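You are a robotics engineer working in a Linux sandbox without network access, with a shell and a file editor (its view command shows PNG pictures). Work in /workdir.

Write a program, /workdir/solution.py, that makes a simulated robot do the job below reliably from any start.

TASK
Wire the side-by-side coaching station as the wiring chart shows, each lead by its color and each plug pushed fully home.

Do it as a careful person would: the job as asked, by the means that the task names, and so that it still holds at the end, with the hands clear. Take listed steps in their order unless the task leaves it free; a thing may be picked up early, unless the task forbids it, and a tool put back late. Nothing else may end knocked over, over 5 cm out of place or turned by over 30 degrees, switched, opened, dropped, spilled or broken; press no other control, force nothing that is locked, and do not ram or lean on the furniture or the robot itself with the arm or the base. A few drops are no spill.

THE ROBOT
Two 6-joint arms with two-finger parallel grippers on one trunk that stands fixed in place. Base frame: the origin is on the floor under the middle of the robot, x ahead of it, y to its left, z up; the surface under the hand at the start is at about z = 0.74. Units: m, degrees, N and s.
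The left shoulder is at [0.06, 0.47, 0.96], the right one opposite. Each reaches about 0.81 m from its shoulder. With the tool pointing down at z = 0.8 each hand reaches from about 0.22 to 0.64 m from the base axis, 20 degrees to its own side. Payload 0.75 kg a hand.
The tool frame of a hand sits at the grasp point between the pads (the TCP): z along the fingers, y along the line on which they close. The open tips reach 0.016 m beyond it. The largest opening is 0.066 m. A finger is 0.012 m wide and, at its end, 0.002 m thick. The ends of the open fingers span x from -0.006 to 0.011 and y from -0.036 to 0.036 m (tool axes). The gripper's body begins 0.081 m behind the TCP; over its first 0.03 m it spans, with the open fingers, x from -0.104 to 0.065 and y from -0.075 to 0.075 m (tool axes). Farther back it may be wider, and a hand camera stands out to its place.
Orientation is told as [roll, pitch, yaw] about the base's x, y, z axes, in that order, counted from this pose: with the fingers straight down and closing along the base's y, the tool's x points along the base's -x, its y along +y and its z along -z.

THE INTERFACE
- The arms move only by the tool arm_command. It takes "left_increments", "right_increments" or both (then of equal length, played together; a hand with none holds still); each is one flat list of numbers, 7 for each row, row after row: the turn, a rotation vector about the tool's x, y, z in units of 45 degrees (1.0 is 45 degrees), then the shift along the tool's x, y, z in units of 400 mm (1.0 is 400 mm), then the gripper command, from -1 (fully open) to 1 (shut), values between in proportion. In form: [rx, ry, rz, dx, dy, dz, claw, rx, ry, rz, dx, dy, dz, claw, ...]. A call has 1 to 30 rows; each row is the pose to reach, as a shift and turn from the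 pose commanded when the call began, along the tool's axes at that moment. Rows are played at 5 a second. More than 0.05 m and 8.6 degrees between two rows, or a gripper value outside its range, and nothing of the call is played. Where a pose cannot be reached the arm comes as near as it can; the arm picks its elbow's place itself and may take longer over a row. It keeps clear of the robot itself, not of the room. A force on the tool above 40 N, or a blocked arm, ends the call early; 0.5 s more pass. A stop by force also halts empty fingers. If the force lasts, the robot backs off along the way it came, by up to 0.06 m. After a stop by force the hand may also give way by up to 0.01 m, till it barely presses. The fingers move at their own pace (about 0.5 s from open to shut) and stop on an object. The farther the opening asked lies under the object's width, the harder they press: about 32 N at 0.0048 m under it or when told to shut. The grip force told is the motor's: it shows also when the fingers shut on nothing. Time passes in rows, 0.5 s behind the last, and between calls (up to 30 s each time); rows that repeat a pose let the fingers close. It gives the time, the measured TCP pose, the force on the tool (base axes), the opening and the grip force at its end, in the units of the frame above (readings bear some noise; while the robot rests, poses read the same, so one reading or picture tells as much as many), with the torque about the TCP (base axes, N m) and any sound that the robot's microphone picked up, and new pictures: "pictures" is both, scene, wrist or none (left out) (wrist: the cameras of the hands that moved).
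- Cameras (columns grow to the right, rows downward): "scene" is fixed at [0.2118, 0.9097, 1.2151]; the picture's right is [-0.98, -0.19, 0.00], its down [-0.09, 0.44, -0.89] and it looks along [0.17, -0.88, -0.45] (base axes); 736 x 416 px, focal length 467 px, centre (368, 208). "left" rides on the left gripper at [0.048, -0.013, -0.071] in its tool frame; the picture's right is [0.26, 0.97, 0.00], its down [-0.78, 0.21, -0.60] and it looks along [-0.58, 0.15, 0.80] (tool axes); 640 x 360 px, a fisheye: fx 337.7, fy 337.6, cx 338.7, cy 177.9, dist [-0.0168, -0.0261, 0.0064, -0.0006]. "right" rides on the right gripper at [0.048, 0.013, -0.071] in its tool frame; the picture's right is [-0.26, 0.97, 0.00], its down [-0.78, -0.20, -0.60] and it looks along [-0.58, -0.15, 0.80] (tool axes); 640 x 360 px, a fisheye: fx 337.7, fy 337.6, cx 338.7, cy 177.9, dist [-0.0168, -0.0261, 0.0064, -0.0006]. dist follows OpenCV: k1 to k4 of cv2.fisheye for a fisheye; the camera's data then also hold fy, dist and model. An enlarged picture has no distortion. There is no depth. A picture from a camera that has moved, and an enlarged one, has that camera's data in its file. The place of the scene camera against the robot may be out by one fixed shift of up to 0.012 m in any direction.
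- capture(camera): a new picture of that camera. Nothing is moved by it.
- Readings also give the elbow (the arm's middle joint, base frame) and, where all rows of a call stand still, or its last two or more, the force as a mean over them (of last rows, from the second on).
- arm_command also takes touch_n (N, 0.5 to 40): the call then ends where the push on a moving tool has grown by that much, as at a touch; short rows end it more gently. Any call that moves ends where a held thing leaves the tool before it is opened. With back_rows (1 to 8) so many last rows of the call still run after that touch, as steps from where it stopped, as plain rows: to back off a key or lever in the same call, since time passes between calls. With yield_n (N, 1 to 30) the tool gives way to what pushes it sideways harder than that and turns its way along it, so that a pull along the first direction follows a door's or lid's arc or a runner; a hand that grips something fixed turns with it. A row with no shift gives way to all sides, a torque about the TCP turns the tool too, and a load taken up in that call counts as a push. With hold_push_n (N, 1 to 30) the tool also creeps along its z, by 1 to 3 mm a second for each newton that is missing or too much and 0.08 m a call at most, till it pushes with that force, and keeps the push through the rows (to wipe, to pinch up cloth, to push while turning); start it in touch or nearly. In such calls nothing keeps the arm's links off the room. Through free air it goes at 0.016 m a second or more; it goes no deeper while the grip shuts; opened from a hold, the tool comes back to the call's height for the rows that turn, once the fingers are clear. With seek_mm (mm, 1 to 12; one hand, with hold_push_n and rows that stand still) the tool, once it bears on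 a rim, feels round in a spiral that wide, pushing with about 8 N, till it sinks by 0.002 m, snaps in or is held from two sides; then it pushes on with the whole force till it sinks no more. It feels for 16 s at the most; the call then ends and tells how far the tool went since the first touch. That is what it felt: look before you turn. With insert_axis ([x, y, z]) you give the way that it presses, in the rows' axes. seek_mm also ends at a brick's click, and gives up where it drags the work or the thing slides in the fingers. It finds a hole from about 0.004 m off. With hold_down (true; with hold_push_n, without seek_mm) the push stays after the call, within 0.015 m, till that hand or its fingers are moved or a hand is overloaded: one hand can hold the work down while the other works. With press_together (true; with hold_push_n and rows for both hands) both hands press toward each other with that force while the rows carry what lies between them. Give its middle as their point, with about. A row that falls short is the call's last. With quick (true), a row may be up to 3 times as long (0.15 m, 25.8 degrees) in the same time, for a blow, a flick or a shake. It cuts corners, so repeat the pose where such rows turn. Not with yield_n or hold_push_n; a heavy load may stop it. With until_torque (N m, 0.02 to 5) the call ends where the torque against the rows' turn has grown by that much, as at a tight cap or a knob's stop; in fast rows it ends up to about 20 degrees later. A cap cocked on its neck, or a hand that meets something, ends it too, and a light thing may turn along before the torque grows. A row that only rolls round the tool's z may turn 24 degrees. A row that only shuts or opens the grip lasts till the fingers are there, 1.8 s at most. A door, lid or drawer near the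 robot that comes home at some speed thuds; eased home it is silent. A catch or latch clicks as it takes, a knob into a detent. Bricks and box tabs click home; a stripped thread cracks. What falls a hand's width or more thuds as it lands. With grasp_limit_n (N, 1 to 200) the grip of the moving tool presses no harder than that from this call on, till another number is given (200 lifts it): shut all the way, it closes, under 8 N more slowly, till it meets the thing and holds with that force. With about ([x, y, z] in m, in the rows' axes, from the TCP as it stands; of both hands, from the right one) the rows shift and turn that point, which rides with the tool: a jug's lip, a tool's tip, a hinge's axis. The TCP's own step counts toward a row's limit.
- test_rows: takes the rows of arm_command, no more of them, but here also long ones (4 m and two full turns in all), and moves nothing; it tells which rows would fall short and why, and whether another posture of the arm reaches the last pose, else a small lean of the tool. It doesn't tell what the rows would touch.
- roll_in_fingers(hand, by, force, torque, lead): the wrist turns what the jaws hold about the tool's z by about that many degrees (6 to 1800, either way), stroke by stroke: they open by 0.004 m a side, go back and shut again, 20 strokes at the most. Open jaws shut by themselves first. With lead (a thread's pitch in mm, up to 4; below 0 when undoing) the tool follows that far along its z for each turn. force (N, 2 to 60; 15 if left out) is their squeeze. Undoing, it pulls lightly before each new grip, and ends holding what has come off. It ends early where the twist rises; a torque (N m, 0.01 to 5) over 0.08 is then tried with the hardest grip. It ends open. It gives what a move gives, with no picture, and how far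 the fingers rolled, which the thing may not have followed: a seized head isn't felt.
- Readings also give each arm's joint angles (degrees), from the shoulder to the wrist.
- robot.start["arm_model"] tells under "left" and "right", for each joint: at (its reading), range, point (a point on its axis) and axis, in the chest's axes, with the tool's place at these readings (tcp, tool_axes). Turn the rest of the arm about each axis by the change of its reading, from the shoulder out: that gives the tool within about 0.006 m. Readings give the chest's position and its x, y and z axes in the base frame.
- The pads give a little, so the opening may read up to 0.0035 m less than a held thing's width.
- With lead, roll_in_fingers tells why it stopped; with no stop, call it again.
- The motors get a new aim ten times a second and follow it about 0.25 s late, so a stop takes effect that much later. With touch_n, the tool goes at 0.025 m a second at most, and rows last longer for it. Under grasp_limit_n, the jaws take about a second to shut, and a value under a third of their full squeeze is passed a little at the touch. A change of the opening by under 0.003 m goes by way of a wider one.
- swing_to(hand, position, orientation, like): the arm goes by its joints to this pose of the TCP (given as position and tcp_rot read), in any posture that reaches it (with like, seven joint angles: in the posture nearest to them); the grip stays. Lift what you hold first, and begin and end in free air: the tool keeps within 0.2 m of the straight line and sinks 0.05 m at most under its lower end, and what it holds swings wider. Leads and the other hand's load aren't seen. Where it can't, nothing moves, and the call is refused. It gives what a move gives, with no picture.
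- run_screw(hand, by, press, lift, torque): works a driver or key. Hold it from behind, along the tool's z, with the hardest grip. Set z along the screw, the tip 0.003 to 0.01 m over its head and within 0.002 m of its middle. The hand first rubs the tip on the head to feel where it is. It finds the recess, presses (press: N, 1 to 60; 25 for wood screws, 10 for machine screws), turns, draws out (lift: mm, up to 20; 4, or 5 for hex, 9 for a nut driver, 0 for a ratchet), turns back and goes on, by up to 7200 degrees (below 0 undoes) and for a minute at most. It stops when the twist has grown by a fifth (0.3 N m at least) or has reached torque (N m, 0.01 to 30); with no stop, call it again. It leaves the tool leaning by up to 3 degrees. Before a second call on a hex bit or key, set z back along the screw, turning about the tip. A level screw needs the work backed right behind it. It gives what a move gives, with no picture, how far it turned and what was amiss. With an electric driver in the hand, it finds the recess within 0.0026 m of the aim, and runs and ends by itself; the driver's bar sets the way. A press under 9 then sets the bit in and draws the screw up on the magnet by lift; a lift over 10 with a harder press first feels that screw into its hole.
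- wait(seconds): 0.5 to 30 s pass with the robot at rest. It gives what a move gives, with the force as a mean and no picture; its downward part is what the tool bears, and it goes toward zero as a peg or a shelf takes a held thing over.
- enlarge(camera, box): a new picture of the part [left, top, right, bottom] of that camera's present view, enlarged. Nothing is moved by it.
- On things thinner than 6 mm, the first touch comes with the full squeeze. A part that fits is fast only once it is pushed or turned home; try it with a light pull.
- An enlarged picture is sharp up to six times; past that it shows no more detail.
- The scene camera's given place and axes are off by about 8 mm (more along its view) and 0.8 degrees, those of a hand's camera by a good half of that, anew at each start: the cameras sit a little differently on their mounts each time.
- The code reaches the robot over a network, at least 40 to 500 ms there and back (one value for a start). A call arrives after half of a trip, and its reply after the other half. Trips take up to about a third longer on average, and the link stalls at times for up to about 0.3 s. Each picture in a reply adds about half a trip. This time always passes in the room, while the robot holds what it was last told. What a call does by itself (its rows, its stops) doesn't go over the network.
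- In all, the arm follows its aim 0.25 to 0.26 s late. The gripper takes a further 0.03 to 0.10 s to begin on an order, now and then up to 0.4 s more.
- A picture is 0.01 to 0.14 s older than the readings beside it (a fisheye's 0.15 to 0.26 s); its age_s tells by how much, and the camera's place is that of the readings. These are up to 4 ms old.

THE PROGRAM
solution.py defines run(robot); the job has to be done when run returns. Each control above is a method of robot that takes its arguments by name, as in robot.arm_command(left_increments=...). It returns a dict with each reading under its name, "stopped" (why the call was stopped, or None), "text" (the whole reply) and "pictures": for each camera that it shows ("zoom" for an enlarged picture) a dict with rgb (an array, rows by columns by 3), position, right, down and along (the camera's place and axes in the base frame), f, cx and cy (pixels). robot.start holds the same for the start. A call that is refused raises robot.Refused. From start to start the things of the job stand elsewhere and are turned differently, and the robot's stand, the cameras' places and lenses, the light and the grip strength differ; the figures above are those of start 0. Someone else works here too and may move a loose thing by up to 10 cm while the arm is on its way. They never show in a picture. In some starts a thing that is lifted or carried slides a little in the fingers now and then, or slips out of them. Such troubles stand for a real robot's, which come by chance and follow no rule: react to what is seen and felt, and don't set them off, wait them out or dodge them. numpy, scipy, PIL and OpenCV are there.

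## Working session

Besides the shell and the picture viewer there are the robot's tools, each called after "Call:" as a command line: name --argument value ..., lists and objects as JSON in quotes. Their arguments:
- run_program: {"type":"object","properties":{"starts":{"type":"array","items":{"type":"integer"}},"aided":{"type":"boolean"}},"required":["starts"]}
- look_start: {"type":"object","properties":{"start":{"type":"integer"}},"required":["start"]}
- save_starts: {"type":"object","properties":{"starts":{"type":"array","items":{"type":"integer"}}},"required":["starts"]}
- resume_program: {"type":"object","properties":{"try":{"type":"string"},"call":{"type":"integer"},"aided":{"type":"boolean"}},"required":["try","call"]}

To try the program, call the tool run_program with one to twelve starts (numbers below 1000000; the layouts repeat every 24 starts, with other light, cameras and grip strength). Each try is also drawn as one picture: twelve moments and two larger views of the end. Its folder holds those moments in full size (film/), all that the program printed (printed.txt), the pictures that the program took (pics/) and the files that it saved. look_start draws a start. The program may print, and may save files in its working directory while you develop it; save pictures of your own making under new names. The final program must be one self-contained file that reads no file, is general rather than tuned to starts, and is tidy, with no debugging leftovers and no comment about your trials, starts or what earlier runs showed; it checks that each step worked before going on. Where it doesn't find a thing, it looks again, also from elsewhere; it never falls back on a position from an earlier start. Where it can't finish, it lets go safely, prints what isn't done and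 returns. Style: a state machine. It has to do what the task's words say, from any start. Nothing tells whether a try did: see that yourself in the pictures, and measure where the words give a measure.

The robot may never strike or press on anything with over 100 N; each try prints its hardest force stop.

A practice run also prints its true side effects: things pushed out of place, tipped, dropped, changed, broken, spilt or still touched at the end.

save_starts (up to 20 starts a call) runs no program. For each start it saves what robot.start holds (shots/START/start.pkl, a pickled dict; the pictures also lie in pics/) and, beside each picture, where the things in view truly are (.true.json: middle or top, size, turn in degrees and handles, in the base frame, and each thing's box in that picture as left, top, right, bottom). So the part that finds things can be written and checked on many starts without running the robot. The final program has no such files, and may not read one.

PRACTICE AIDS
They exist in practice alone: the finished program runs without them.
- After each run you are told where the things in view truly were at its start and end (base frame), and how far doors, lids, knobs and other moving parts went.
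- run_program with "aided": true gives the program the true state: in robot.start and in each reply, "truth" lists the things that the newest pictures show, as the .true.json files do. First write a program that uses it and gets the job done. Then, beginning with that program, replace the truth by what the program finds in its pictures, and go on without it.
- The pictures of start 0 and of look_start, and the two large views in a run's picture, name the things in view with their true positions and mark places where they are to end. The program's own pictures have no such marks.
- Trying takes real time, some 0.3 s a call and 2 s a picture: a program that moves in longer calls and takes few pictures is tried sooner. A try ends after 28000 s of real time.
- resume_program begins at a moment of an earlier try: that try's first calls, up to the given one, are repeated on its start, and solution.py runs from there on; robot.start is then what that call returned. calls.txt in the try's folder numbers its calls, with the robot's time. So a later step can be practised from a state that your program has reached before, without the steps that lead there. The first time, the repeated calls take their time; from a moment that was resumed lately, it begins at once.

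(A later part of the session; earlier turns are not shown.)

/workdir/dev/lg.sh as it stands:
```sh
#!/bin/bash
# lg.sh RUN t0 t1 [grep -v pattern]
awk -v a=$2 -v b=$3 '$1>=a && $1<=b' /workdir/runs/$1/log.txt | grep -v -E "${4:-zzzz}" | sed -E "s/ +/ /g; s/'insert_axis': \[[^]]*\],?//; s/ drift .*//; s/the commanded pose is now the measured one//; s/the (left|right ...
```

```bash
cd /workdir; dev/lg.sh 023_start114 508 536 "learn"; echo; echo ======; dev/lg.sh 023_start109 574 582 "learn"; echo; dev/lg.sh 023_start109 622 645 "learn"
```

```text
 508.4 #274 r [-177.5 -264. 70.9] F [-0.1 0.2 1.7] gap 44.0   [-0.13 -0.04 0.07 -0.13 -0.37 0.09] [-1.36 1.13 0.14]
 508.4 #275 view 63 r f 651.1
 508.4 plug white [-177.14 -252.15 5. ] 53.63 0.71 0.0 blue
 508.4 lying 0.68 0.68 0.19 -2.57 4.79
 508.4 pose hover [-169.56 -241.71 5. ] [ 0. 0. 53.73]
 508.4 close 0.71
 508.4 hindrance 0.32 -18.5 pitch -0.0 roll 0.0 covered False room 7.0
 508.4 == take white hub USB 1.0
 511.3 #276 r [-178.1 -258.2 45. ] F [0.4 0.3 1.3] gap 24.0   [-0.21 0.18 0.07 0.92 -0.13 -1.05] [-0.39 0.15 0.84]
 512.6 #277 r [-176.3 -258.7 25.9] F [-0.2 -2.1 9.4] gap 23.5   [ 0.1 0.58 0.04 0.73 -0.21 -0.64] [ 1.46 -0.35 3.29]
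 514.6 #278 r [-175.5 -259. 24.7] F [ 1.4 -0.9 11.4] gap 22.4 
 516.1 #279 r [-174.7 -257.7 24.6] F [-2. -1.6 8.4] gap 18.2 stopped in row 1 (right hand): the force on the tool passed its limit at 40 N (the readings are from after the stop); 
 516.1 !! a step was cut short (stopped in row 1 (right hand): the force on the tool passed its limit at 40 N (the readings are from after the stop); )
 516.1 == recover white hub USB 2.0
 517.1 #280 r [-173.8 -258.2 25. ] F [-0.4 -0.8 2.8] gap 28.2 
 518.8 #281 r [-177.7 -268.8 75.1] F [ 1.3 1.8 -2.6] gap 28.6 
 518.8 == choose white hub USB 2.0
 518.8 order black:255 white:-135
 518.8 == search white hub USB 2.0
 521.3 #282 r [-233.4 -269.7 214.5] F [ 0.7 -1.1 -2.4] gap 65.5   [-0.33 0.46 -1.18 0.62 0.85 -0.33] [-2.37 -2.37 -3.31]
 521.3 #283 view 64 r f 468.5
 521.3 located 196 271 6 6
 521.3 plug white [-172.97 -248.09 5. ] 45.92 0.68 0.0 blue
 521.3 == choose_grasp white hub USB 2.0
 521.3 grasp right [-172.97 -248.09 5. ] 45.92 lean 16.0 roll 12.0 False 7.33
 521.3 == approach white hub USB 2.0
 525.1 #284 r [-177. -260.1 69.1] F [0.9 0.5 3.2] gap 43.5   [-0.44 -0.18 -0.23 -0.46 0.01 -0.05] [-3.46 2.02 -1.66]
 525.1 #285 view 65 r f 653.2
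 525.1 plug white [-172.94 -248.42 5. ] 47.01 0.71 0.0 blue
 525.1 lying 0.68 0.66 0.34 -1.28 4.17
 525.1 pose hover [-164.02 -239.08 5. ] [ 0. 0. 46.73]
 525.1 close 0.71
 525.1 hindrance 0.38 -15.5 pitch -0.0 roll 0.0 covered False room 7.0
 525.1 == take white hub USB 2.0
 527.9 #286 r [-172.1 -252.6 45.6] F [-2.1 -1.2 1.8] gap 23.5   [ 0.17 0.18 0.13 0.21 -0.56 -0.16] [ 0.05 -0.23 1.45]
 529.1 #287 r [-171.6 -252. 24.9] F [-1.8 -2.1 9.3] gap 23.5   [-0.01 0.31 0.26 1.18 -0.56 -1.4 ] [0.49 0.38 2.26]
 530.9 #288 r [-170.9 -252.1 24.3] F [-2.6 -0.9 10.3] gap 20.2 
 531.7 #289 r [-170.6 -251.7 23.9] F [-5.4 -6.4 19.3] gap 20.4   [ 0.27 0.54 0.32 0.63 -0.94 -0.37] [1.53 0.58 4.19]
 532.6 #290 r [-168.8 -249.3 26.7] F [-1.3 -0.7 8.5] gap 0.0 stopped in row 1 (right hand): the force on the tool passed its limit at 40 N (the readings are from after the stop); 
 533.6 #291 r [-168.8 -249.2 26.8] F [ 1.3 -0.3 5.3] gap 0.0 
 533.6 pose gripped [-160.59 -235.78 8.11] [12.03 4.51 46.42]
 533.6 aloft 4.19 0.0
 533.6 !! the fingers shut on nothing
 533.6 == let_go white hub USB 3.0
 534.9 #292 r [-168.8 -249.1 27.6] F [0.7 0.5 0.8] gap 18.0 

======

 575.9 #273 r [-178.7 -209.4 42.8] F [0.7 0.3 1.3] gap 23.0   [ 0.07 0.05 0.2 -0.21 -0.47 0.38] [0.25 0.92 1.03]
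 577.3 #274 r [-179.7 -208.9 22.5] F [1.5 0.7 2. ] gap 23.0   [-0.45 0.06 -0.19 -0.27 0.46 -0.26] [-0.75 1.43 -0.22]
 578.3 #275 r [-179.4 -208.5 18. ] F [-6.6 -4.7 11.7] gap 24.0   [-0.4 0.07 -0.01 -0.12 0.09 -0.2 ] [-0.49 1.82 0.31]
 579.3 #276 r [-180.6 -208.6 18.1] F [-3.5 -2.8 11.3] gap 16.5 stopped in row 1 (right hand): the force on the tool passed its limit at 40 N (the readings are from after the stop); 
 580.5 #277 r [-180.6 -208.7 18.4] F [0. 1.2 6.2] gap 15.0 
 580.5 pose gripped [-184.41 -193.95 5.45] [ 0.39 0.16 104.02]
 580.5 aloft 0.31 15.0
 580.5 == lift white hub USB 0


 623.3 #294 r [-211. -212.3 23.8] F [-1.5 -1.6 5.3] gap 19.5 
 624.3 #295 r [-210.9 -212. 22. ] F [-0.3 -0.9 15.7] gap 19.2   [-0.15 0.5 0.11 -0.12 0.1 0.14] [2.5 1.58 2.26]
 625.7 #296 r [-210.6 -212.1 22. ] F [ 0.4 -0.9 15.8] gap 15.5 
 625.7 pose gripped [-213.29 -196.68 5.06] [ 9.22 8.5 88.74]
 625.7 aloft 2.26 15.5
 625.7 == lift white recorder USB 0
 627.7 #297 r [-206.4 -220.8 70.6] F [-0.6 -0.1 -3.1] gap 15.0   [-0.21 -0.04 0.07 -0.12 0.31 0.24] [ 0.96 1.1 -0.16]
 627.7 #298 view 73 r f 621.2
 627.7 fits 0.42 0.46 [ 0.01 0.83 -0.39 -0.41 0.13 -1.03]
 627.7 lifted 0.42 [-0.01 0.89 -1.1 -0.48 0.27 -1.06]
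 627.7 pose lifted [-209.69 -206.03 52.64] [ 8.44 9.75 87.89]
 627.7 == carry white recorder USB 0
 632.6 #299 r [ -89.3 -227.7 82.3] F [ 2. 1.8 -2.4] gap 0.0 stopped in row 16 (right hand): the held thing left the tool; 
 632.6 !! a step was cut short (stopped in row 16 (right hand): the held thing left the tool; )
 632.6 == recover white recorder USB 1.0
 634.0 #300 r [ -90.4 -227.4 82. ] F [ 2.3 1.7 -0.3] gap 18.0 
 635.8 #301 r [ -98.4 -232.7 135.3] F [ 0.8 -0.3 -2.7] gap 18.0 
 635.8 == choose white recorder USB 1.0
 635.8 order white:-135
 635.8 == search white recorder USB 1.0
 639.0 #302 r [-223.8 -261.2 226.6] F [2.8 1.7 0.9] gap 66.0   [-0.09 1. -0.15 -0.02 -0.72 0.3 ] [-3.26 -0.89 2.96]
 639.0 #303 view 74 r f 458.9
 639.0 located 85 125 2 2
 639.0 plug white [-117.4 -211.66 5. ] 52.99 0.76 0.0 over:blue
 639.0 == choose_grasp white recorder USB 1.0
 639.0 grasp right [-117.4 -211.66 5. ] 52.99 lean 16.0 roll 12.0 False -0.28
 639.0 == approach white recorder USB 1.0
 643.5 #304 r [-118.1 -226.6 67.8] F [0.1 0. 2.3] gap 44.0   [ 0.31 -0.46 -0.25 -0.71 0.01 0.61] [-1.83 -0.94 -2.93]
 643.5 #305 view 75 r f 628.0
 643.5 plug white [-117.59 -211.72 5. ] 53.29 0.78 0.0
 643.5 lying 0.74 0.77 3.32 0.66 5.11
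 643.5 pose hover [-109.91 -201.32 5. ] [ 0. 0. 53.05]
 643.5 close 0.79
 643.5 hindrance 0.06 -15.5 pitch -0.0 roll 0.0 covered False room 13.0
 643.5 == take white recorder USB 1.0
```

```bash
cd /workdir; dev/lg.sh 023_start93 700 752 "learn"; echo; ls runs/023_start93 runs/023_start93/pics | head -30; cat dev/show.py; sed -n 1,47p src/05_dev.py
```

```text
 700.2 #327 l [-20.5 366.9 89.2] F [ 0.5 0.2 -2.4] gap 20.7 
 700.2 == choose green trainee amplifier LINE 0.9
 700.2 == inspect green trainee amplifier LINE 0.9
 700.2 == check green trainee amplifier LINE 0.9
 705.2 #328 l [-23.2 355.9 165.7] F [-3.6 0.4 0.3] gap 66.1   [-0.01 -0.26 -0.43 -0.09 0.44 -0.16] [-1.3 -0.05 -3.51]
 705.2 #329 view 79 l f 596.6
 705.2 located 139 185 0 0
 705.2 seat 0.53 [ 0.3 -0.35 -0.38] coach amplifier LINE
 705.2 seat 0.58 [ 0.04 -0.06 -0.8 ] trainee amplifier LINE
 705.2 == choose green trainee amplifier LINE 0.9
 705.2 == inspect green trainee amplifier LINE 0.9
 705.2 == check green splitter TRAINEE 0.9
 708.9 #330 l [-20.7 176.4 164.9] F [-3.3 2.5 -0.2] gap 66.1   [-0.18 -0.72 0.28 0.78 0.04 -0.13] [ 1.28 0.43 -4.36]
 708.9 #331 view 80 l f 600.6
 708.9 located 56 134 0 0
 708.9 seat 0.54 [ 1.03 -0.23 -0.14] splitter COACH
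 708.9 seat 0.52 [ 1.25 -0.26 0.12] splitter RECORD
 708.9 seat 0.57 [ 0.12 -0.2 -0.49] splitter TRAINEE
 708.9 == choose green splitter TRAINEE 0.9
 708.9 == inspect green splitter TRAINEE 0.9
 708.9 == check green splitter PHONE 0.9
 712.7 #332 l [-21.9 56.8 165.7] F [-3.4 3.5 -0.1] gap 66.1   [-0.13 -0.52 0.28 0.57 -0.37 -0.08] [ 0.03 0.81 -3.53]
 712.7 #333 view 81 l f 604.9
 712.7 located 64 142 0 0
 712.7 seat 0.6 [-1.23 -0.67 -0.49] console AUDIO
 712.7 seat 0.57 [-1.11 -0.17 -0.68] splitter PHONE
 712.7 !! the plug is not fully home
 712.7 == press black splitter PHONE 1.0
 718.1 #334 l [-47.6 67. 74.4] F [-0.7 -1.4 1.1] gap 28.0   [-0.11 -0.09 0.01 0.76 -0.35 -0.82] [ 0.56 1.14 -0.17]
 719.3 #335 l [-43.8 66.5 58.7] F [-2.2 3.3 0.5] gap 28.0   [ 0.01 0.05 0.2 -0.04 -0.53 -0.05] [0.36 0.62 1.13]
 720.5 #336 l [-40. 65.8 41.5] F [-2.1 3.7 1.2] gap 28.0   [ 0.03 0.12 0.01 -0.11 -0.05 -0.04] [ 0.17 -0.04 0.94]
 721.5 #337 l [-37. 65.4 38.8] F [-1.7 2.7 1.4] gap 28.0   [-0.17 -0.03 -0.21 0.47 0.27 -0.52] [-0.81 -0.42 -0.76]
 722.9 #338 l [-36.5 64.9 39. ] F [-3.7 4.8 2. ] gap 5.9 
 740.3 #339 l [-35.5 64.2 33.3] F [-3.3 -5.8 2.5] gap 5.9 {'hold_push_n': 24, 'seek_mm': 4, } went: [0.001, -0.0004, -0.0052]
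 741.2 #340 l [-35.8 64.4 33.3] F [ 2.5 -1.4 4.1] gap 5.9 
 742.6 #341 l [-38.3 63.2 32.9] F [ 1.1 -2.1 0.4] gap 17.9 
 744.4 #342 l [-51.7 63.3 79.1] F [ 1.7 -3.7 -2.1] gap 17.9 
 744.4 == check black splitter PHONE 1.0
 749.4 #343 l [-28.6 56.9 163.1] F [-4.1 3.9 -1.7] gap 65.8   [-0.6 0.53 -2.09 0.33 1.35 -1.23] [-6.68 0.92 -6.14]
 749.4 #344 view 82 l f 596.9
 749.4 located 80 149 0 0
 749.4 seat 0.63 [-0.21 -0.61 -0.75] console AUDIO
 749.4 seat 0.54 [-1.1 -0.31 -0.85] splitter PHONE
 749.4 == choose black splitter PHONE 1.0
 749.4 == inspect black splitter PHONE 1.0
 749.4 == check black console NET 1.0

runs/023_start93:
calls.txt
film
film.png
log.txt
pics
printed.txt
solution.py
trace.pkl
view001.pkl
view002.pkl
view003.pkl
view004.pkl
view005.pkl
view006.pkl
view007.pkl
view008.pkl
view009.pkl
view010.pkl
view011.pkl
view012.pkl
view013.pkl
view014.pkl
view015.pkl
view016.pkl
view017.pkl
view018.pkl
view019.pkl
view020.pkl
view021.pkl
from util import *
cols,w=int(sys.argv[1]),int(sys.argv[2]);ims=[];L=[]
for a in sys.argv[3:]:
  if '_' in a: r=a;continue
  for n in range(int(a.split('-')[0]),int(a.split('-')[-1])+1):
    v=loadview(r,n);k=v.pixels_per_mm(v.pose((0,0,250)));im=draw(v,DEVICES,spacing=14/k,gamma=.75,col=(255,255,0))
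    for i,(c,R,p) in enumerate(v.marks): draw(v,[q.at(Pose(R,p)) for q in (SHAPES[c].parts(c) if c in SHAPES else [Part('black',lathe((-12,2),(12,2)))])],im,(255,0,255),7/v.pixels_per_mm(p))
    ims.append(im[::-1,::-1].copy());L.append(n)
mont(ims,'/workdir/v/a.png',cols,w,L)
#DEV{
import pickle as _pickle, time as _time, os as _os
np.set_printoptions(precision=2, suppress=True, linewidth=250)
_state = {"t": 0, "n": 0, "calls": 0}
def note(*a):
    line = "%6.1f " % _state["t"] + " ".join(str(np.round(x, 2)) if isinstance(x, (float, np.floating)) else str(x) for x in a)
    if _os.environ.get("NOTE"): print(line)
    elif "runs/" in _os.getcwd(): open("log.txt", "a").write(line + "\n")
def trace(arm, options):
    r = arm.reply; _state["t"] = r["t"]; _state["calls"] += 1
    extra = [l for l in r["text"].split("\n") if not l.startswith(("left_", "right_", "left joints", "right joints", "chest", "t:", "stops so far"))]
    with open("trace.pkl", "ab") as f: _pickle.dump((arm.name, r["t"], arm.linkage.inverse(arm.aim, arm.q)[0], arm.q, arm.force, options, r["stopped"], arm.pose.R, arm.pose.p), f)
    note("  #%d" % _state["calls"], arm.name[0], arm.pose.p.round(1), "F", arm.force, "gap", arm.gap, options or "", " | ".join(extra)[:400])
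def _things(truth): return (truth["things"] if isinstance(truth, dict) else truth) or []
def keep(arm, view, picture, truth):
    _state["n"] += 1; _state["calls"] += 1; view.number = _state["n"]
    told = camera_pose(picture) @ arm.told_mount.inv
    note("  #%d view" % _state["calls"], _state["n"], arm.name[0], "f", view.f, "drift", told.p - arm.reading.p)
    view.truth = [dict(t, at=arm.calibration.base(1000 * np.array(t["centre"]))) for t in _things(truth) if "plug" in t["name"]]
    flush()
    _views.append((arm.name, view, arm.pose, arm.gap, arm.q))
_views = []
def flush(left=0):
    while len(_views) > left:
        name, v, tool, gap, q = _views.pop(0)
        _pickle.dump(dict(name=name, png=cv2.imencode(".png", v.rgb)[1], hidden=cv2.imencode(".png", v.hidden)[1], f=v.f, cx=v.centre[0], cy=v.centre[1],
                          pose=(v.pose.R, v.pose.p), tool=(tool.R, tool.p), gap=gap, q=q, truth=v.truth, marks=getattr(v, "marks", [])), open("view%03d.pkl" % v.number, "wb"))
def mark(views, colour, pose):
    for v in views: v.marks = getattr(v, "marks", []) + [(colour, pose.R, pose.p)]
TUNE = {}
DEV_LIMIT = 1500
DEV_STOP = None
DEV_REAL = 5000
import threading as _threading
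def _watchdog(t0=_time.time()):
    while _time.time() - t0 < DEV_REAL: _threading.Event().wait(5)
    note("WATCHDOG"); _os._exit(3)
if "runs/" in _os.getcwd(): _threading.Thread(target=_watchdog, daemon=True).start()
def truth_note(tag, arm, pose, colour):
    truth = arm.reply.get("truth")
    note("pose", tag, pose.p, rotvec(pose.R) / DEG)
    if truth:
        things = [t for t in (truth["things"] if isinstance(truth, dict) else truth) if t["name"] == colour + " plug"]
        mid = pose(((SHAPES[colour].tip[0] - 36) / 2, 0, 0))
        for t in sorted(things, key=lambda t: np.linalg.norm(arm.calibration.base(1000 * np.array(t["centre"])) - mid))[:1]:
            note("TRUTH", tag, t["centre"], "err", arm.calibration.base(1000 * np.array(t["centre"])) - mid, "yaw", t.get("yaw"), "tilt", t.get("tilt"), t.get("foot_top_z"))
#DEV}
```

```bash
cd /workdir; cat src/40_plugs.py src/10_models.py
```

```text
# ---------------------------------------------------------------- finding the plugs

@dataclass(eq=False)
class Plug:
    colour: str
    pose: Pose
    score: float = 1.0
    shape: Shape = None
    under: frozenset = frozenset()  # the colours of the leads that lie over it
    over: frozenset = frozenset()  # the colours of the leads that pass under its cable

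    def __post_init__(self):
        self.shape = self.shape or SHAPES[self.colour]

    @property
    def parts(self):
        return self.shape.parts(self.colour)

    @property
    def middle(self):
        return self.pose(-BODY_LENGTH / 2 * X)

    @property
    def pitch(self):
        return -np.arcsin(self.pose.R[2, 0])

    @property
    def reversed(self):
        return replace(self, pose=self.pose @ Pose(turn(np.pi * Z), -BODY_LENGTH * X))

    @property
    def roll(self):
        """How far it is rolled from lying flat, either face up."""
        return 0.0 if self.shape.round else wrap(2 * np.arctan2(*self.pose.R[2, 1:])) / 2

    @property
    def points(self):
        return self.pose(np.vstack([part.points for part in self.parts]))

    @property
    def across(self):
        return self.span(self.footprint.R[:, 1])

    @property
    def footprint(self):
        """The upright frame on the table under the plug."""
        return Pose(turn(self.pose.heading * Z), self.pose.p * (1, 1, 0))

    def span(self, direction):
        return np.ptp(self.parts[0].points @ (direction @ self.pose.R))

    def placed(self, R, middle):
        return replace(self, pose=Pose(R, middle + R[:, 0] * BODY_LENGTH / 2))

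    def is_at(self, other, within):
        return self.colour == other.colour and np.linalg.norm(self.middle - other.middle) < within


class PlugMatch(Match):
    """A match that also counts the edges between a plug's faces, and gives more for explaining a longer outline."""

    def __init__(self, view, plug, frame, depths=(0.8, 2), spacing=2):
        parts = [part.at(plug.pose) for part in plug.parts]
        super().__init__(view, [part.at(frame.inv) for part in parts], frame, depths, spacing)
        places, first, second = np.moveaxis(plug.shape.creases[::spacing // 2] @ plug.pose.R.T, 1, 0)
        places = places + plug.pose.p
        toward = unit(view.pose.p - places)
        seen = np.minimum(np.sum(first * toward, axis=1), np.sum(second * toward, axis=1)) > 0.2
        along = unit(view.project(places + np.cross(first, second)) - view.project(places))
        self.creases, self.crease_ways = frame.inv(places[seen]), -doubled(*along[seen].T)
        self.full_marks = len(self.rim) + len(self.creases) / 2 + 100 / spacing

    def contrast(self, colour, inner, outer):
        return np.clip(sample(self.view.tone(colour), inner) - sample(self.view.tone(colour), outer), 0, 0.7)

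    def marks(self, pixels):
        return super().marks(pixels) + np.sum(sample(self.view.soft_edges, pixels(self.creases)) * self.crease_ways, axis=(1, 2))


def fitted(view, plug, sigma, tries=200, shrinks=(0.5, 0.3), leash=0.0, axes=None):
    """The plug where it fits the view best, a step of about `sigma` away along its own axes or along these."""
    frame = Pose(plug.pose.R if axes is None else axes, plug.middle)
    pose, score = PlugMatch(view, plug, frame).search(sigma, tries, shrinks, leash)
    return replace(plug, pose=pose @ frame.inv @ plug.pose, score=score)


def thick_spots(view, colour):
    """Places on the table where something of that colour is about as thick as a plug."""
    mask = np.uint8((view.likeness(colour) > 0.5) & (view.hidden | view.built == 0))
    mask = cv2.morphologyEx(mask, cv2.MORPH_CLOSE, np.ones((3, 3)))
    depth = cv2.GaussianBlur(cv2.distanceTransform(mask, cv2.DIST_L2, 5), (0, 0), 1.0)
    rows, columns = np.nonzero((depth == ndimage.maximum_filter(depth, 9)) & (depth > 2))
    places, spots = view.on_level(np.c_[columns, rows] + 0.5, 6.0), []
    radii = (depth[rows, columns] + 0.5) / view.pixels_per_mm(places)
    for i in np.argsort(abs(radii - 7)):
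        apart = all(np.linalg.norm(places[i] - spot) > 12 for spot in spots)
        if 3.4 < radii[i] < 15 and apart and -310 < places[i, 0] < 110 and view.shows_well(places[i]):
            spots.append(places[i])
    return spots[:10]


def judged(view, plug):
    """The plug, marked down for gaps or other colours in its body, for its own colour ahead and for no cable behind."""
    unseen = view.hidden | view.built
    behind = unseen | view.cover([plug.parts[0].at(plug.pose)], 0.5)

    def share(points, mask, otherwise, colour=plug.colour):
        uv = view.project(plug.pose(points))
        seen = sample(mask, uv, 255) == 0
        return np.max((np.sum(sample(view.likeness(colour), uv) * seen, axis=-1) + otherwise) / (seen.sum(axis=-1) + 1))

    def fan(start, lengths, pitches, swing):
        bends = turn(grid((0,), pitches, range(-swing, swing + 1, 5)) * DEG)
        return start * X + np.outer(lengths, X) @ np.swapaxes(bends, 1, 2)

    inside = grid(range(-23, -2, 2), (-3, 0, 3), (-2, 2))
    body = share(inside, unseen, 0.8)
    foreign = max(share(inside, unseen, 0, colour) for colour in {"green", "red", "blue"} - {plug.colour})
    ahead = share(fan(0, range(12 if plug.colour == "white" else 7, 26, 2), (0,), 5), behind, 0)
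    tail = share(fan(-BODY_LENGTH - BOOT_LENGTH, range(-15, -2), (-25, 0, 25), 45), behind, 0.8)
    gaps = 0.1 * (1 - body) - 0.08 if plug.colour in ("black", "white") else 0.4 * (1 - body)
    return replace(plug, score=plug.score - gaps - 0.5 * ramp(foreign, 0.3, 0.7) - 0.25 * ahead - 0.2 * (1 - tail))


def slid(view, plug):
    """The plug, shifted and turned a little on the table to where it fits the view best."""
    return fitted(view, plug, spread((0, 0, 4), (2.5, 1.2, 0)), 160, (0.5, 0.3, 0.15), axes=plug.footprint.R)


def clearest(plugs):
    return sorted(plugs, key=lambda plug: -plug.score)


def laid(view, plug, heading, pitch, roll):
    """The plug turned so and resting on the table, at the same place in the view."""
    plug = plug.placed(turn(heading * Z) @ turn(pitch * Y) @ turn(roll * X), plug.middle)
    return plug.placed(plug.pose.R, view.on_level(view.project([plug.middle]), plug.middle[2] - plug.points[:, 2].min())[0])


def plug_at(view, colour, spot):
    """The plug that, lying flat or on its side at about this spot, fits the view best."""
    plug, guesses = Plug(colour, Pose()).placed(np.eye(3), spot), []
    rolls = (0, np.pi / 2) if plug.shape is USB else (0,)
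    for heading, roll in product(np.arange(0, 360, 20) * DEG, rolls):
        guess = laid(view, plug, heading, 0, roll)
        frame = Pose(guess.footprint.R, guess.middle)
        pose, score = PlugMatch(view, guess, frame, (2,), 4).search(spread((0, 0, 6), (5, 2, 0)), 100, (0.4,))
        guesses.append(Plug(colour, pose @ frame.inv @ guess.pose, score))
    plugs = clearest(slid(view, guess) for guess in clearest(guesses)[:2 * len(rolls) + 1])
    return clearest(judged(view, plug) for plug in plugs + [slid(view, plugs[0].reversed)])[0]


def lying_plug(view, plug):
    """The plug as a close view shows it: flat on the table, or else tilted and rolled as its cable holds it."""
    rolls = (0,) if plug.shape.round else (0, 45, 90, 135)
    guesses = [slid(view, laid(view, plug, plug.pose.heading, pitch * DEG, roll * DEG))
               for pitch, roll in product((0, 14, 28, -14, -28), rolls)]
    flat = fitted(view, slid(view, guesses[0]), spread((0, 0, 1), (0.5, 0.3, 0)))
    sigma = spread((0 if plug.shape.round else 10, 4, 2), (1.5, 0.6, 1.5))
    free = clearest(fitted(view, fitted(view, guess, sigma), 0.4 * sigma) for guess in clearest(guesses)[:4])[0]
    TUNE["last"] = flat, free; note("    lying", flat.score, free.score, free.pitch / DEG, free.roll / DEG, free.middle[2])  #DEV
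    alike = abs(free.pitch) < 5 * DEG and abs(free.roll) < 15 * DEG and free.middle[2] < flat.middle[2] + 4
    return flat if alike or flat.score > free.score - 0.04 else free


def find_plugs(view, colour):
    """The plugs of that colour that lie on the table in this view, the clearest first."""
    plugs = []
    for plug in clearest(plug_at(view, colour, spot) for spot in thick_spots(view, colour)):
        whole = view.shows(plug.pose(np.outer((-BODY_LENGTH - BOOT_LENGTH, -BODY_LENGTH / 2, 6), X))).all()
        if whole and plug.score > 0.39 and not any(plug.is_at(other, 12) for other in plugs):
            plugs.append(replace(plug, under=leads_over(view, plug), over=leads_under(view, plug)))
    return plugs


def leads_over(view, plug):
    """The colours of the other leads that lie over the plug's body."""
    uv = view.project(plug.footprint(grid(range(-28, -1), (-3, 0, 3), (plug.middle[2] + 3,))))
    own = sample(view.likeness(plug.colour), uv)
    return frozenset(colour for colour in SHAPES if np.sum(sample(view.likeness(colour), uv) > own + 0.7) > 4)


def leads_under(view, plug):
    """The colours of the other leads that cross under the plug or its cable, and would hook it if they were drawn away."""
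    path = np.vstack([plug.footprint(grid(range(-11, -35, -5), (0,), (2,))), follow_cord(view, plug)[:16]])
    path = ndimage.zoom(path, (5, 1), order=1)
    across = np.cross(unit(np.gradient(path, axis=0)), Z)
    half = np.interp(np.arange(len(path)), (16, 26), (plug.across / 2 + 1, 2))[:, None]

    def passes_under(colour):
        left, right, middle = (sample(view.likeness(colour) * (view.hidden | view.built == 0), view.project(path + offset)) > 0.7
                               for offset in (across * (half + 3), -across * (half + 3), 2 * Z))
        return np.any(left & ndimage.maximum_filter1d(right, 19) & ~ndimage.maximum_filter1d(middle, 21))

    return frozenset(colour for colour in SHAPES if colour != plug.colour and passes_under(colour))


def crossed_by_cable(view, plug):
    """Whether another lead lies across the front half of the plug."""
    places = grid(range(-10, plug.shape.tip[0] + 1), (0,), (plug.span(Z) / 2,))[:, None, None]
    wings = grid(range(-10, 11, 2), (plug.across / 2 + 4,), (0,))[:, None] * np.linspace(-1, 1, 7)[:, None]
    uv = view.project(Pose(plug.footprint.R, plug.pose.p)(places + wings))
    return any(sample(view.likeness(colour), uv).min(axis=2).max() > 0.6 for colour in SHAPES if colour != plug.colour)


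def refit(view, plug, sigma):
    """The plug fitted closely to the view, given that it is off by a step of about `sigma`."""
    return fitted(view, plug, sigma, 1000, (0.4, 0.3, 0.2, 0.12, 0.07), 0.02)


def sharpened(view, plug, sigma):
    """The plug with its outline drawn onto the very edges."""
    frame = Pose(plug.pose.R, plug.middle)
    within = frame.inv @ plug.pose
    return replace(plug, pose=fit_pose([view], [part.at(within) for part in plug.parts], frame, frame, sigma, (1.0, 0.6), 1)[0] @ within)


def held_plug(view, plug, margin):
    """The plug as the view shows it in the fingers: about as believed, unless another way fits better by this margin."""
    kept, guesses = refit(view, plug, spread((0, 2, 1), (1.5, 0.4, 0.8))), []
    nearer = plug.pose.R @ unit(plug.pose.inv(view.pose.p) * (1, 0, 1))
    for pitch, depth in product((0, 14, 28, -14, -28, -45, -62), (0, -4, 4)):
        guess = plug.placed(plug.pose.R @ turn(pitch * DEG * Y), plug.middle + depth * nearer)
        guesses.append(fitted(view, guess, spread((0, 0, 1), (4, 0.4, 2)), 160))
    sigma = spread((0, 4, 1), (1.5, 0.3, 1.5))
    slipped = clearest(fitted(view, fitted(view, guess, sigma), 0.4 * sigma) for guess in clearest(guesses)[:3])[0]
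    TUNE["last"] = kept, slipped; note("    fits", kept.score, slipped.score, plug.pose.step_to(slipped.pose) / spread(1, 1))  #DEV
    return sharpened(view, slipped if slipped.score > kept.score + margin else kept, spread((0.1, 2, 1.5), (2, 0.4, 0.7)))


def seated_plug(view, socket, colour):
    """The plug as the view shows it in this socket, straight or standing out aslant; its score is low if there is none."""
    sigma = spread((0.1, 1.5, 1), (5, 0.6, 0.6))
    plug = sharpened(view, refit(view, Plug(colour, Pose(p=socket.centre - 2 * X)), sigma), sigma)
    if plug.score < 0.35:
        guesses = [Plug(colour, Pose(R, socket.centre - 6 * R[:, 0])) for R in turn(grid((0,), (-10, 0), (-10, 0, 10)) * DEG)]
        plug = clearest([plug] + [fitted(view, guess, spread((0, 3, 4), (3, 1, 1)), 300, (0.5, 0.3, 0.15)) for guess in guesses])[0]
    mark([view], colour, plug.pose); note("seat", plug.score, plug.pose.p - socket.centre, socket.name)  #DEV
    return plug


def follow_cord(view, plug):
    """Places 5 mm apart along a plug's cable, taken to lie on the table, as far as the view shows it."""
    boot, place = view.on_level(view.project(plug.pose(np.outer((-BODY_LENGTH, -BODY_LENGTH - BOOT_LENGTH), X))), 2.0)
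    heading, path, blind = np.arctan2(*(place - boot)[1::-1]), [place], 0
    bends, likeness = np.radians(np.arange(-40, 41, 4)), view.likeness(plug.colour) * (view.hidden == 0)
    while len(path) < CORD_LENGTH / 5 and blind < 6:
        ways = turn(np.outer(heading + bends, Z))
        lines = path[-1] + grid(range(2, 13), (-5, 0, 5), (0,)) @ np.swapaxes(ways, 1, 2)
        right, middle, left = np.moveaxis(sample(likeness, view.project(lines)).reshape(len(bends), -1, 3), 2, 0)
        scores = np.mean(middle - 0.7 * np.minimum(left, right) - 0.15 * (left + right), axis=1) - 0.2 * abs(bends)
        blind = 0 if scores.max() > 0.25 else blind + 1
        heading += bends[scores.argmax()]
        path.append(path[-1] + 5 * ways[scores.argmax(), :, 0])
    return np.array(path[:len(path) - blind])


def cord_pieces(path, colour):
    """The straight pieces of a cable, heading toward the path's start, with their distances from it."""
    for i in range(3, len(path) - 3):
        chord = path[i - 3] - path[i + 3]
        if np.linalg.norm(chord) > 28.5:
            pose = Pose(turn(np.arctan2(chord[1], chord[0]) * Z), path[i] + unit(chord) * BODY_LENGTH / 2)
            yield 5.0 * i, Plug(colour, pose, shape=CORD)


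# ---------------------------------------------------------------- what the things look like

@dataclass
class Part:
    """A convex piece of one colour."""
    colour: str
    points: np.ndarray

    def at(self, pose):
        return Part(self.colour, pose(self.points))


@dataclass(frozen=True)
class Socket:
    name: str
    y: float
    width: float
    height: float
    face: float = 0.25  # brightness of the face round it, as a share of its rim's

    @property
    def centre(self):
        return np.array([0.0, self.y, SOCKET_HEIGHT])


@dataclass(frozen=True)
class Shape:
    """A plug: its body lies behind x = 0, with the boot behind that, and its metal tip ahead."""
    width: float
    height: float
    tip: tuple  # length, width, height
    round: bool = False

    def fits(self, socket):
        return 0 < socket.width - self.tip[1] < 2 and 0 < socket.height - self.tip[2] < 2

    @lru_cache(maxsize=None)
    def parts(self, colour):
        length, radius = self.tip[0], self.width / 2
        boot = lathe((-BODY_LENGTH, 4.0), (-BODY_LENGTH - BOOT_LENGTH, 2.7))
        if self.round:
            pin = self.tip[1] / 2
            body = lathe((-BODY_LENGTH, radius - 0.5), (1 - BODY_LENGTH, radius), (0, radius))
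            tip = lathe((0, pin), *[(length - pin + pin * np.sin(a), pin * np.cos(a)) for a in (0, 0.6, 1.3)])
        else:
            body = rounded_box((-BODY_LENGTH, -radius, -self.height / 2), (0, radius, self.height / 2), 1.7)
            face = grid((0,), (-0.5, 0.5), (-0.5, 0.5)) * self.tip
            tip = np.vstack([face, face + (length - 1.5) * X, face - np.sign(face) * 0.8 * Z + length * X])
        return [Part(colour, body), Part(colour, boot), Part("metal", tip)]

    @cached_property
    def creases(self):
        """Places along the body's edges, each with the normals of the two faces that meet there."""
        middle, half = -BODY_LENGTH / 2 * X, np.array([BODY_LENGTH, self.width, self.height]) / 2 - 0.4
        if self.round:
            return np.array([(middle + (end + out) * half, end, out) for end in (-X, X) for out in lathe((0, 1))[::2]])
        edges = [(a, b, abs(np.cross(a, b))) for a, b in combinations((X, Y, Z, -X, -Y, -Z), 2)]
        return np.array([(middle + (a + b) * half + k * along, a, b) for a, b, along in edges
                         for k in np.arange(1.5 - along @ half, along @ half - 1, 2)])


class Cord(Shape):
    """A short piece of cable, which is found and gripped like a plug's body."""
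    creases = np.zeros((0, 3, 3))

    def parts(self, colour):
        return [Part(colour, lathe((-BODY_LENGTH, self.width / 2), (0, self.width / 2)))]


def device(colour, right, left, depth, desk=0.0):
    """A box on the table; `desk` is the height of a sloping top at its back."""
    points = rounded_box((0.2, right, 0), (depth, left, DEVICE_HEIGHT), 4.8)
    if desk:
        sides = (right + 1, left - 1)
        points = np.vstack([points, grid((1.2,), sides, (60,)), grid((depth - 1,), sides, (desk,))])
    return Part(colour, points)


TABLE_HEIGHT = 740.0
DEVICE_HEIGHT = 58.5
SOCKET_HEIGHT = 28.2
DEVICES = [device("green", 333.3, 398.7, 85), device("yellow", 238.3, 303.8, 85), device("black", 43.6, 208.4, 80),
           device("black", -134, 16, 120.4, 89.5), device("red", -254, -164, 80), device("white", -406.7, -281.3, 80.5)]
SOCKETS = [
    Socket("trainee amplifier LINE", 366, 4.5, 4.5),
    Socket("coach amplifier LINE", 271, 4.5, 4.5),
    Socket("splitter TRAINEE", 186, 4.5, 4.5),
    Socket("splitter COACH", 146, 4.5, 4.5),
    Socket("splitter RECORD", 106, 4.5, 4.5),
    Socket("splitter PHONE", 66, 13.1, 9.2),
    Socket("console AUDIO", -24, 13.1, 9.2),
    Socket("console NET", -94, 13.1, 9.2),
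    Socket("recorder INPUT", -188, 4.5, 4.5),
    Socket("recorder USB", -230, 13.4, 5.8),
    Socket("hub USB", -304, 13.4, 5.8, 1.0),
    Socket("hub VOICE", -344, 13.1, 9.2, 1.0),
    Socket("hub DATA", -384, 13.1, 9.2, 1.0),
]

BODY_LENGTH = 26.0
BOOT_LENGTH = 10.0
JACK = Shape(12, 12, (14, 3.5, 3.5), round=True)
MODULAR = Shape(15, 13, (13, 11.7, 8))
USB = Shape(16, 10, (9, 12, 4.5))
CORD = Cord(4, 4, (0, 0, 0), round=True)
CORD_LENGTH = 450.0
SHAPES = {"green": JACK, "yellow": JACK, "red": JACK, "black": MODULAR, "blue": MODULAR, "white": USB}

# One finger of the shut hand, in the tool's axes.
FINGER = np.vstack([grid((-1.5, 8.5), (0, 1.5), (16,)), grid((-21.7, 20.3), (5.7, 26.2), (-40,))])
KNUCKLE = np.vstack([grid((-15, 17), (3.9, 19), (-22,)), grid((-20, 32), (5.2, 30), (-35,)), grid((-26, 35), (6.7, 34), (-50,))])
CARRIAGE = grid((-20, 20), (6, 38), (-52, -75))
# The rest of the hand: its rail, the camera behind, the box ahead and the wrist.
HAND = [grid((-22, 30), (-58, 58), (-74, -102)), grid((43, 67), (-27, 27), (-64, -90)),
        grid((-104, -45), (-23, 23), (-100, -150)), grid((-30, 30), (-35, 35), (-100, -230))]


def fingers(gap, *pieces):
    return [Part("black", (piece + gap / 2 * Y) * (1, side, 1)) for piece in pieces for side in (-1, 1)]
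```

```bash
cd /workdir/dev; python show.py 2 900 023_start93 81 82; grep -h " seat " ../runs/02[23]_start*/log.txt | awk '{ $1="";print}' | sed -E 's/\[ */[ /; s/\]/ ]/' | awk '{n=$8" "$9" "$10; x[n]=x[n]" "$4} END{for(k in x) print k":"x[k]}'
```

```text
coach amplifier LINE: 0.41 0.41 0.5 0.38 0.4 0.3 0.25 0.34 0.47 0.25 0.46 0.16 0.18 0.47 0.53 0.31 0.33 0.38 0.43 0.48 0.45 0.3 0.54 0.12 0.51 0.57
trainee amplifier LINE: 1.34 0.14 0.1 0.53 0.51 0.44 0.11 1.46 1.55 -0.84 0.51 0.08 1.2 1.49 1.16 1.58 1.23 0.41 1.54 0.04 1.31 1.4 1.59
splitter COACH : 1.16 0.47 -2.75 -0.09 -0.29 2.91 1.33 0.17 -0.53 0.34 1.2 0.04 1.41 0.58 0.06 -0.09 0.37 0.23 0.27 -0.84 1.22 -0.36 1.03 0.06 0.45 0.48 -0.25 1.35
hub USB : 0.15 -0.19 -0.15 0.26 0.21 0.06 0.13 0.13 0.27 0.3 -0.17 -0.12 0.16 -0.34 0.13 -0.18 0.22 -0.04 0.35 -0.23 0.15 0.29
recorder USB : -0.27 -0.02 0.06 0.25 0.21 -0.19 0.17 -0.57 0.3 0.09 -0.3 -0.25 -0.22 -0.39 0.48 0.13 -0.08 0.21 0.33 -0.4 -0.22
console AUDIO : -1.33 -0.14 -0.73 0.22 -0.21 0.01 0.2 -1.52 0.04 -1.74 -0.47 0.14 -0.06 0.19 -1.48 -1.49 -0.17 0.22 -0.15 0.03 0.19 -0.08 0.4 0.15 -0.19 0.25 -0.25 0.26 0.77 -1.23 -0.21 0.07 0.28 0.19 0.21
splitter RECORD : 0.41 1.27 0.07 0.72 0.38 0.26 0.55 0.25 0.23 1.34 1.4 -0.76 0.02 -0.04 0.11 0.13 -0.66 -0.14 0.28 1.18 1.25 0.06 1.3 0.5 0.05 0.52
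console NET : 0.56 0.03 -0.04 -0.19 -0.16 0.09 0.4 0.43 -0.54 -0.51 0.79 0.13 -0.45 0.06 -0.48 -0.02 0.04 -0.68 0.6 -0.28 -0.03 -3.87 -0.46 0.4
splitter TRAINEE : 0.29 0.29 0.35 0.19 0.33 -0.41 -0.31 0.31 0.35 0.18 0.5 -0.08 0.11 0.43 0.3 0.33 0.08 -0.02 0.17 0.12 0.35 -0.04 1.35
hub VOICE : -0.17 -0.32 0.14 -0.07 -0.1 -0.07 -0.07 -0.13 -0.06 -0.06 -0.02 0.32 -0.14 -0.03 -0.13 0.07 -0.04 0.09 -0.08 -2.81 -0.6 0.02
recorder INPUT : 0.35 0.49 0.36 0.39 0.38 0.37 0.24 0.44 0.14 0.37 0.29 0.36 0.25 0.46 0.29 0.35 0.93 0.19 0.3 1.27 0.36 0.32 1.26 0.36 0.32 0.33 0.43 0.39 1.31 0.28 1.32 0.44
splitter PHONE : -1.34 -1.48 -0.95 0.21 0.14 0.12 0.16 -1.32 -0.62 -1.54 -1.32 0.53 0.18 0.16 0.19 0.26 -0.04 -0.2 -0. 0.52 0.24 0.15 0.2 -1.11 -1.1 0.37 0.18 0.3
```

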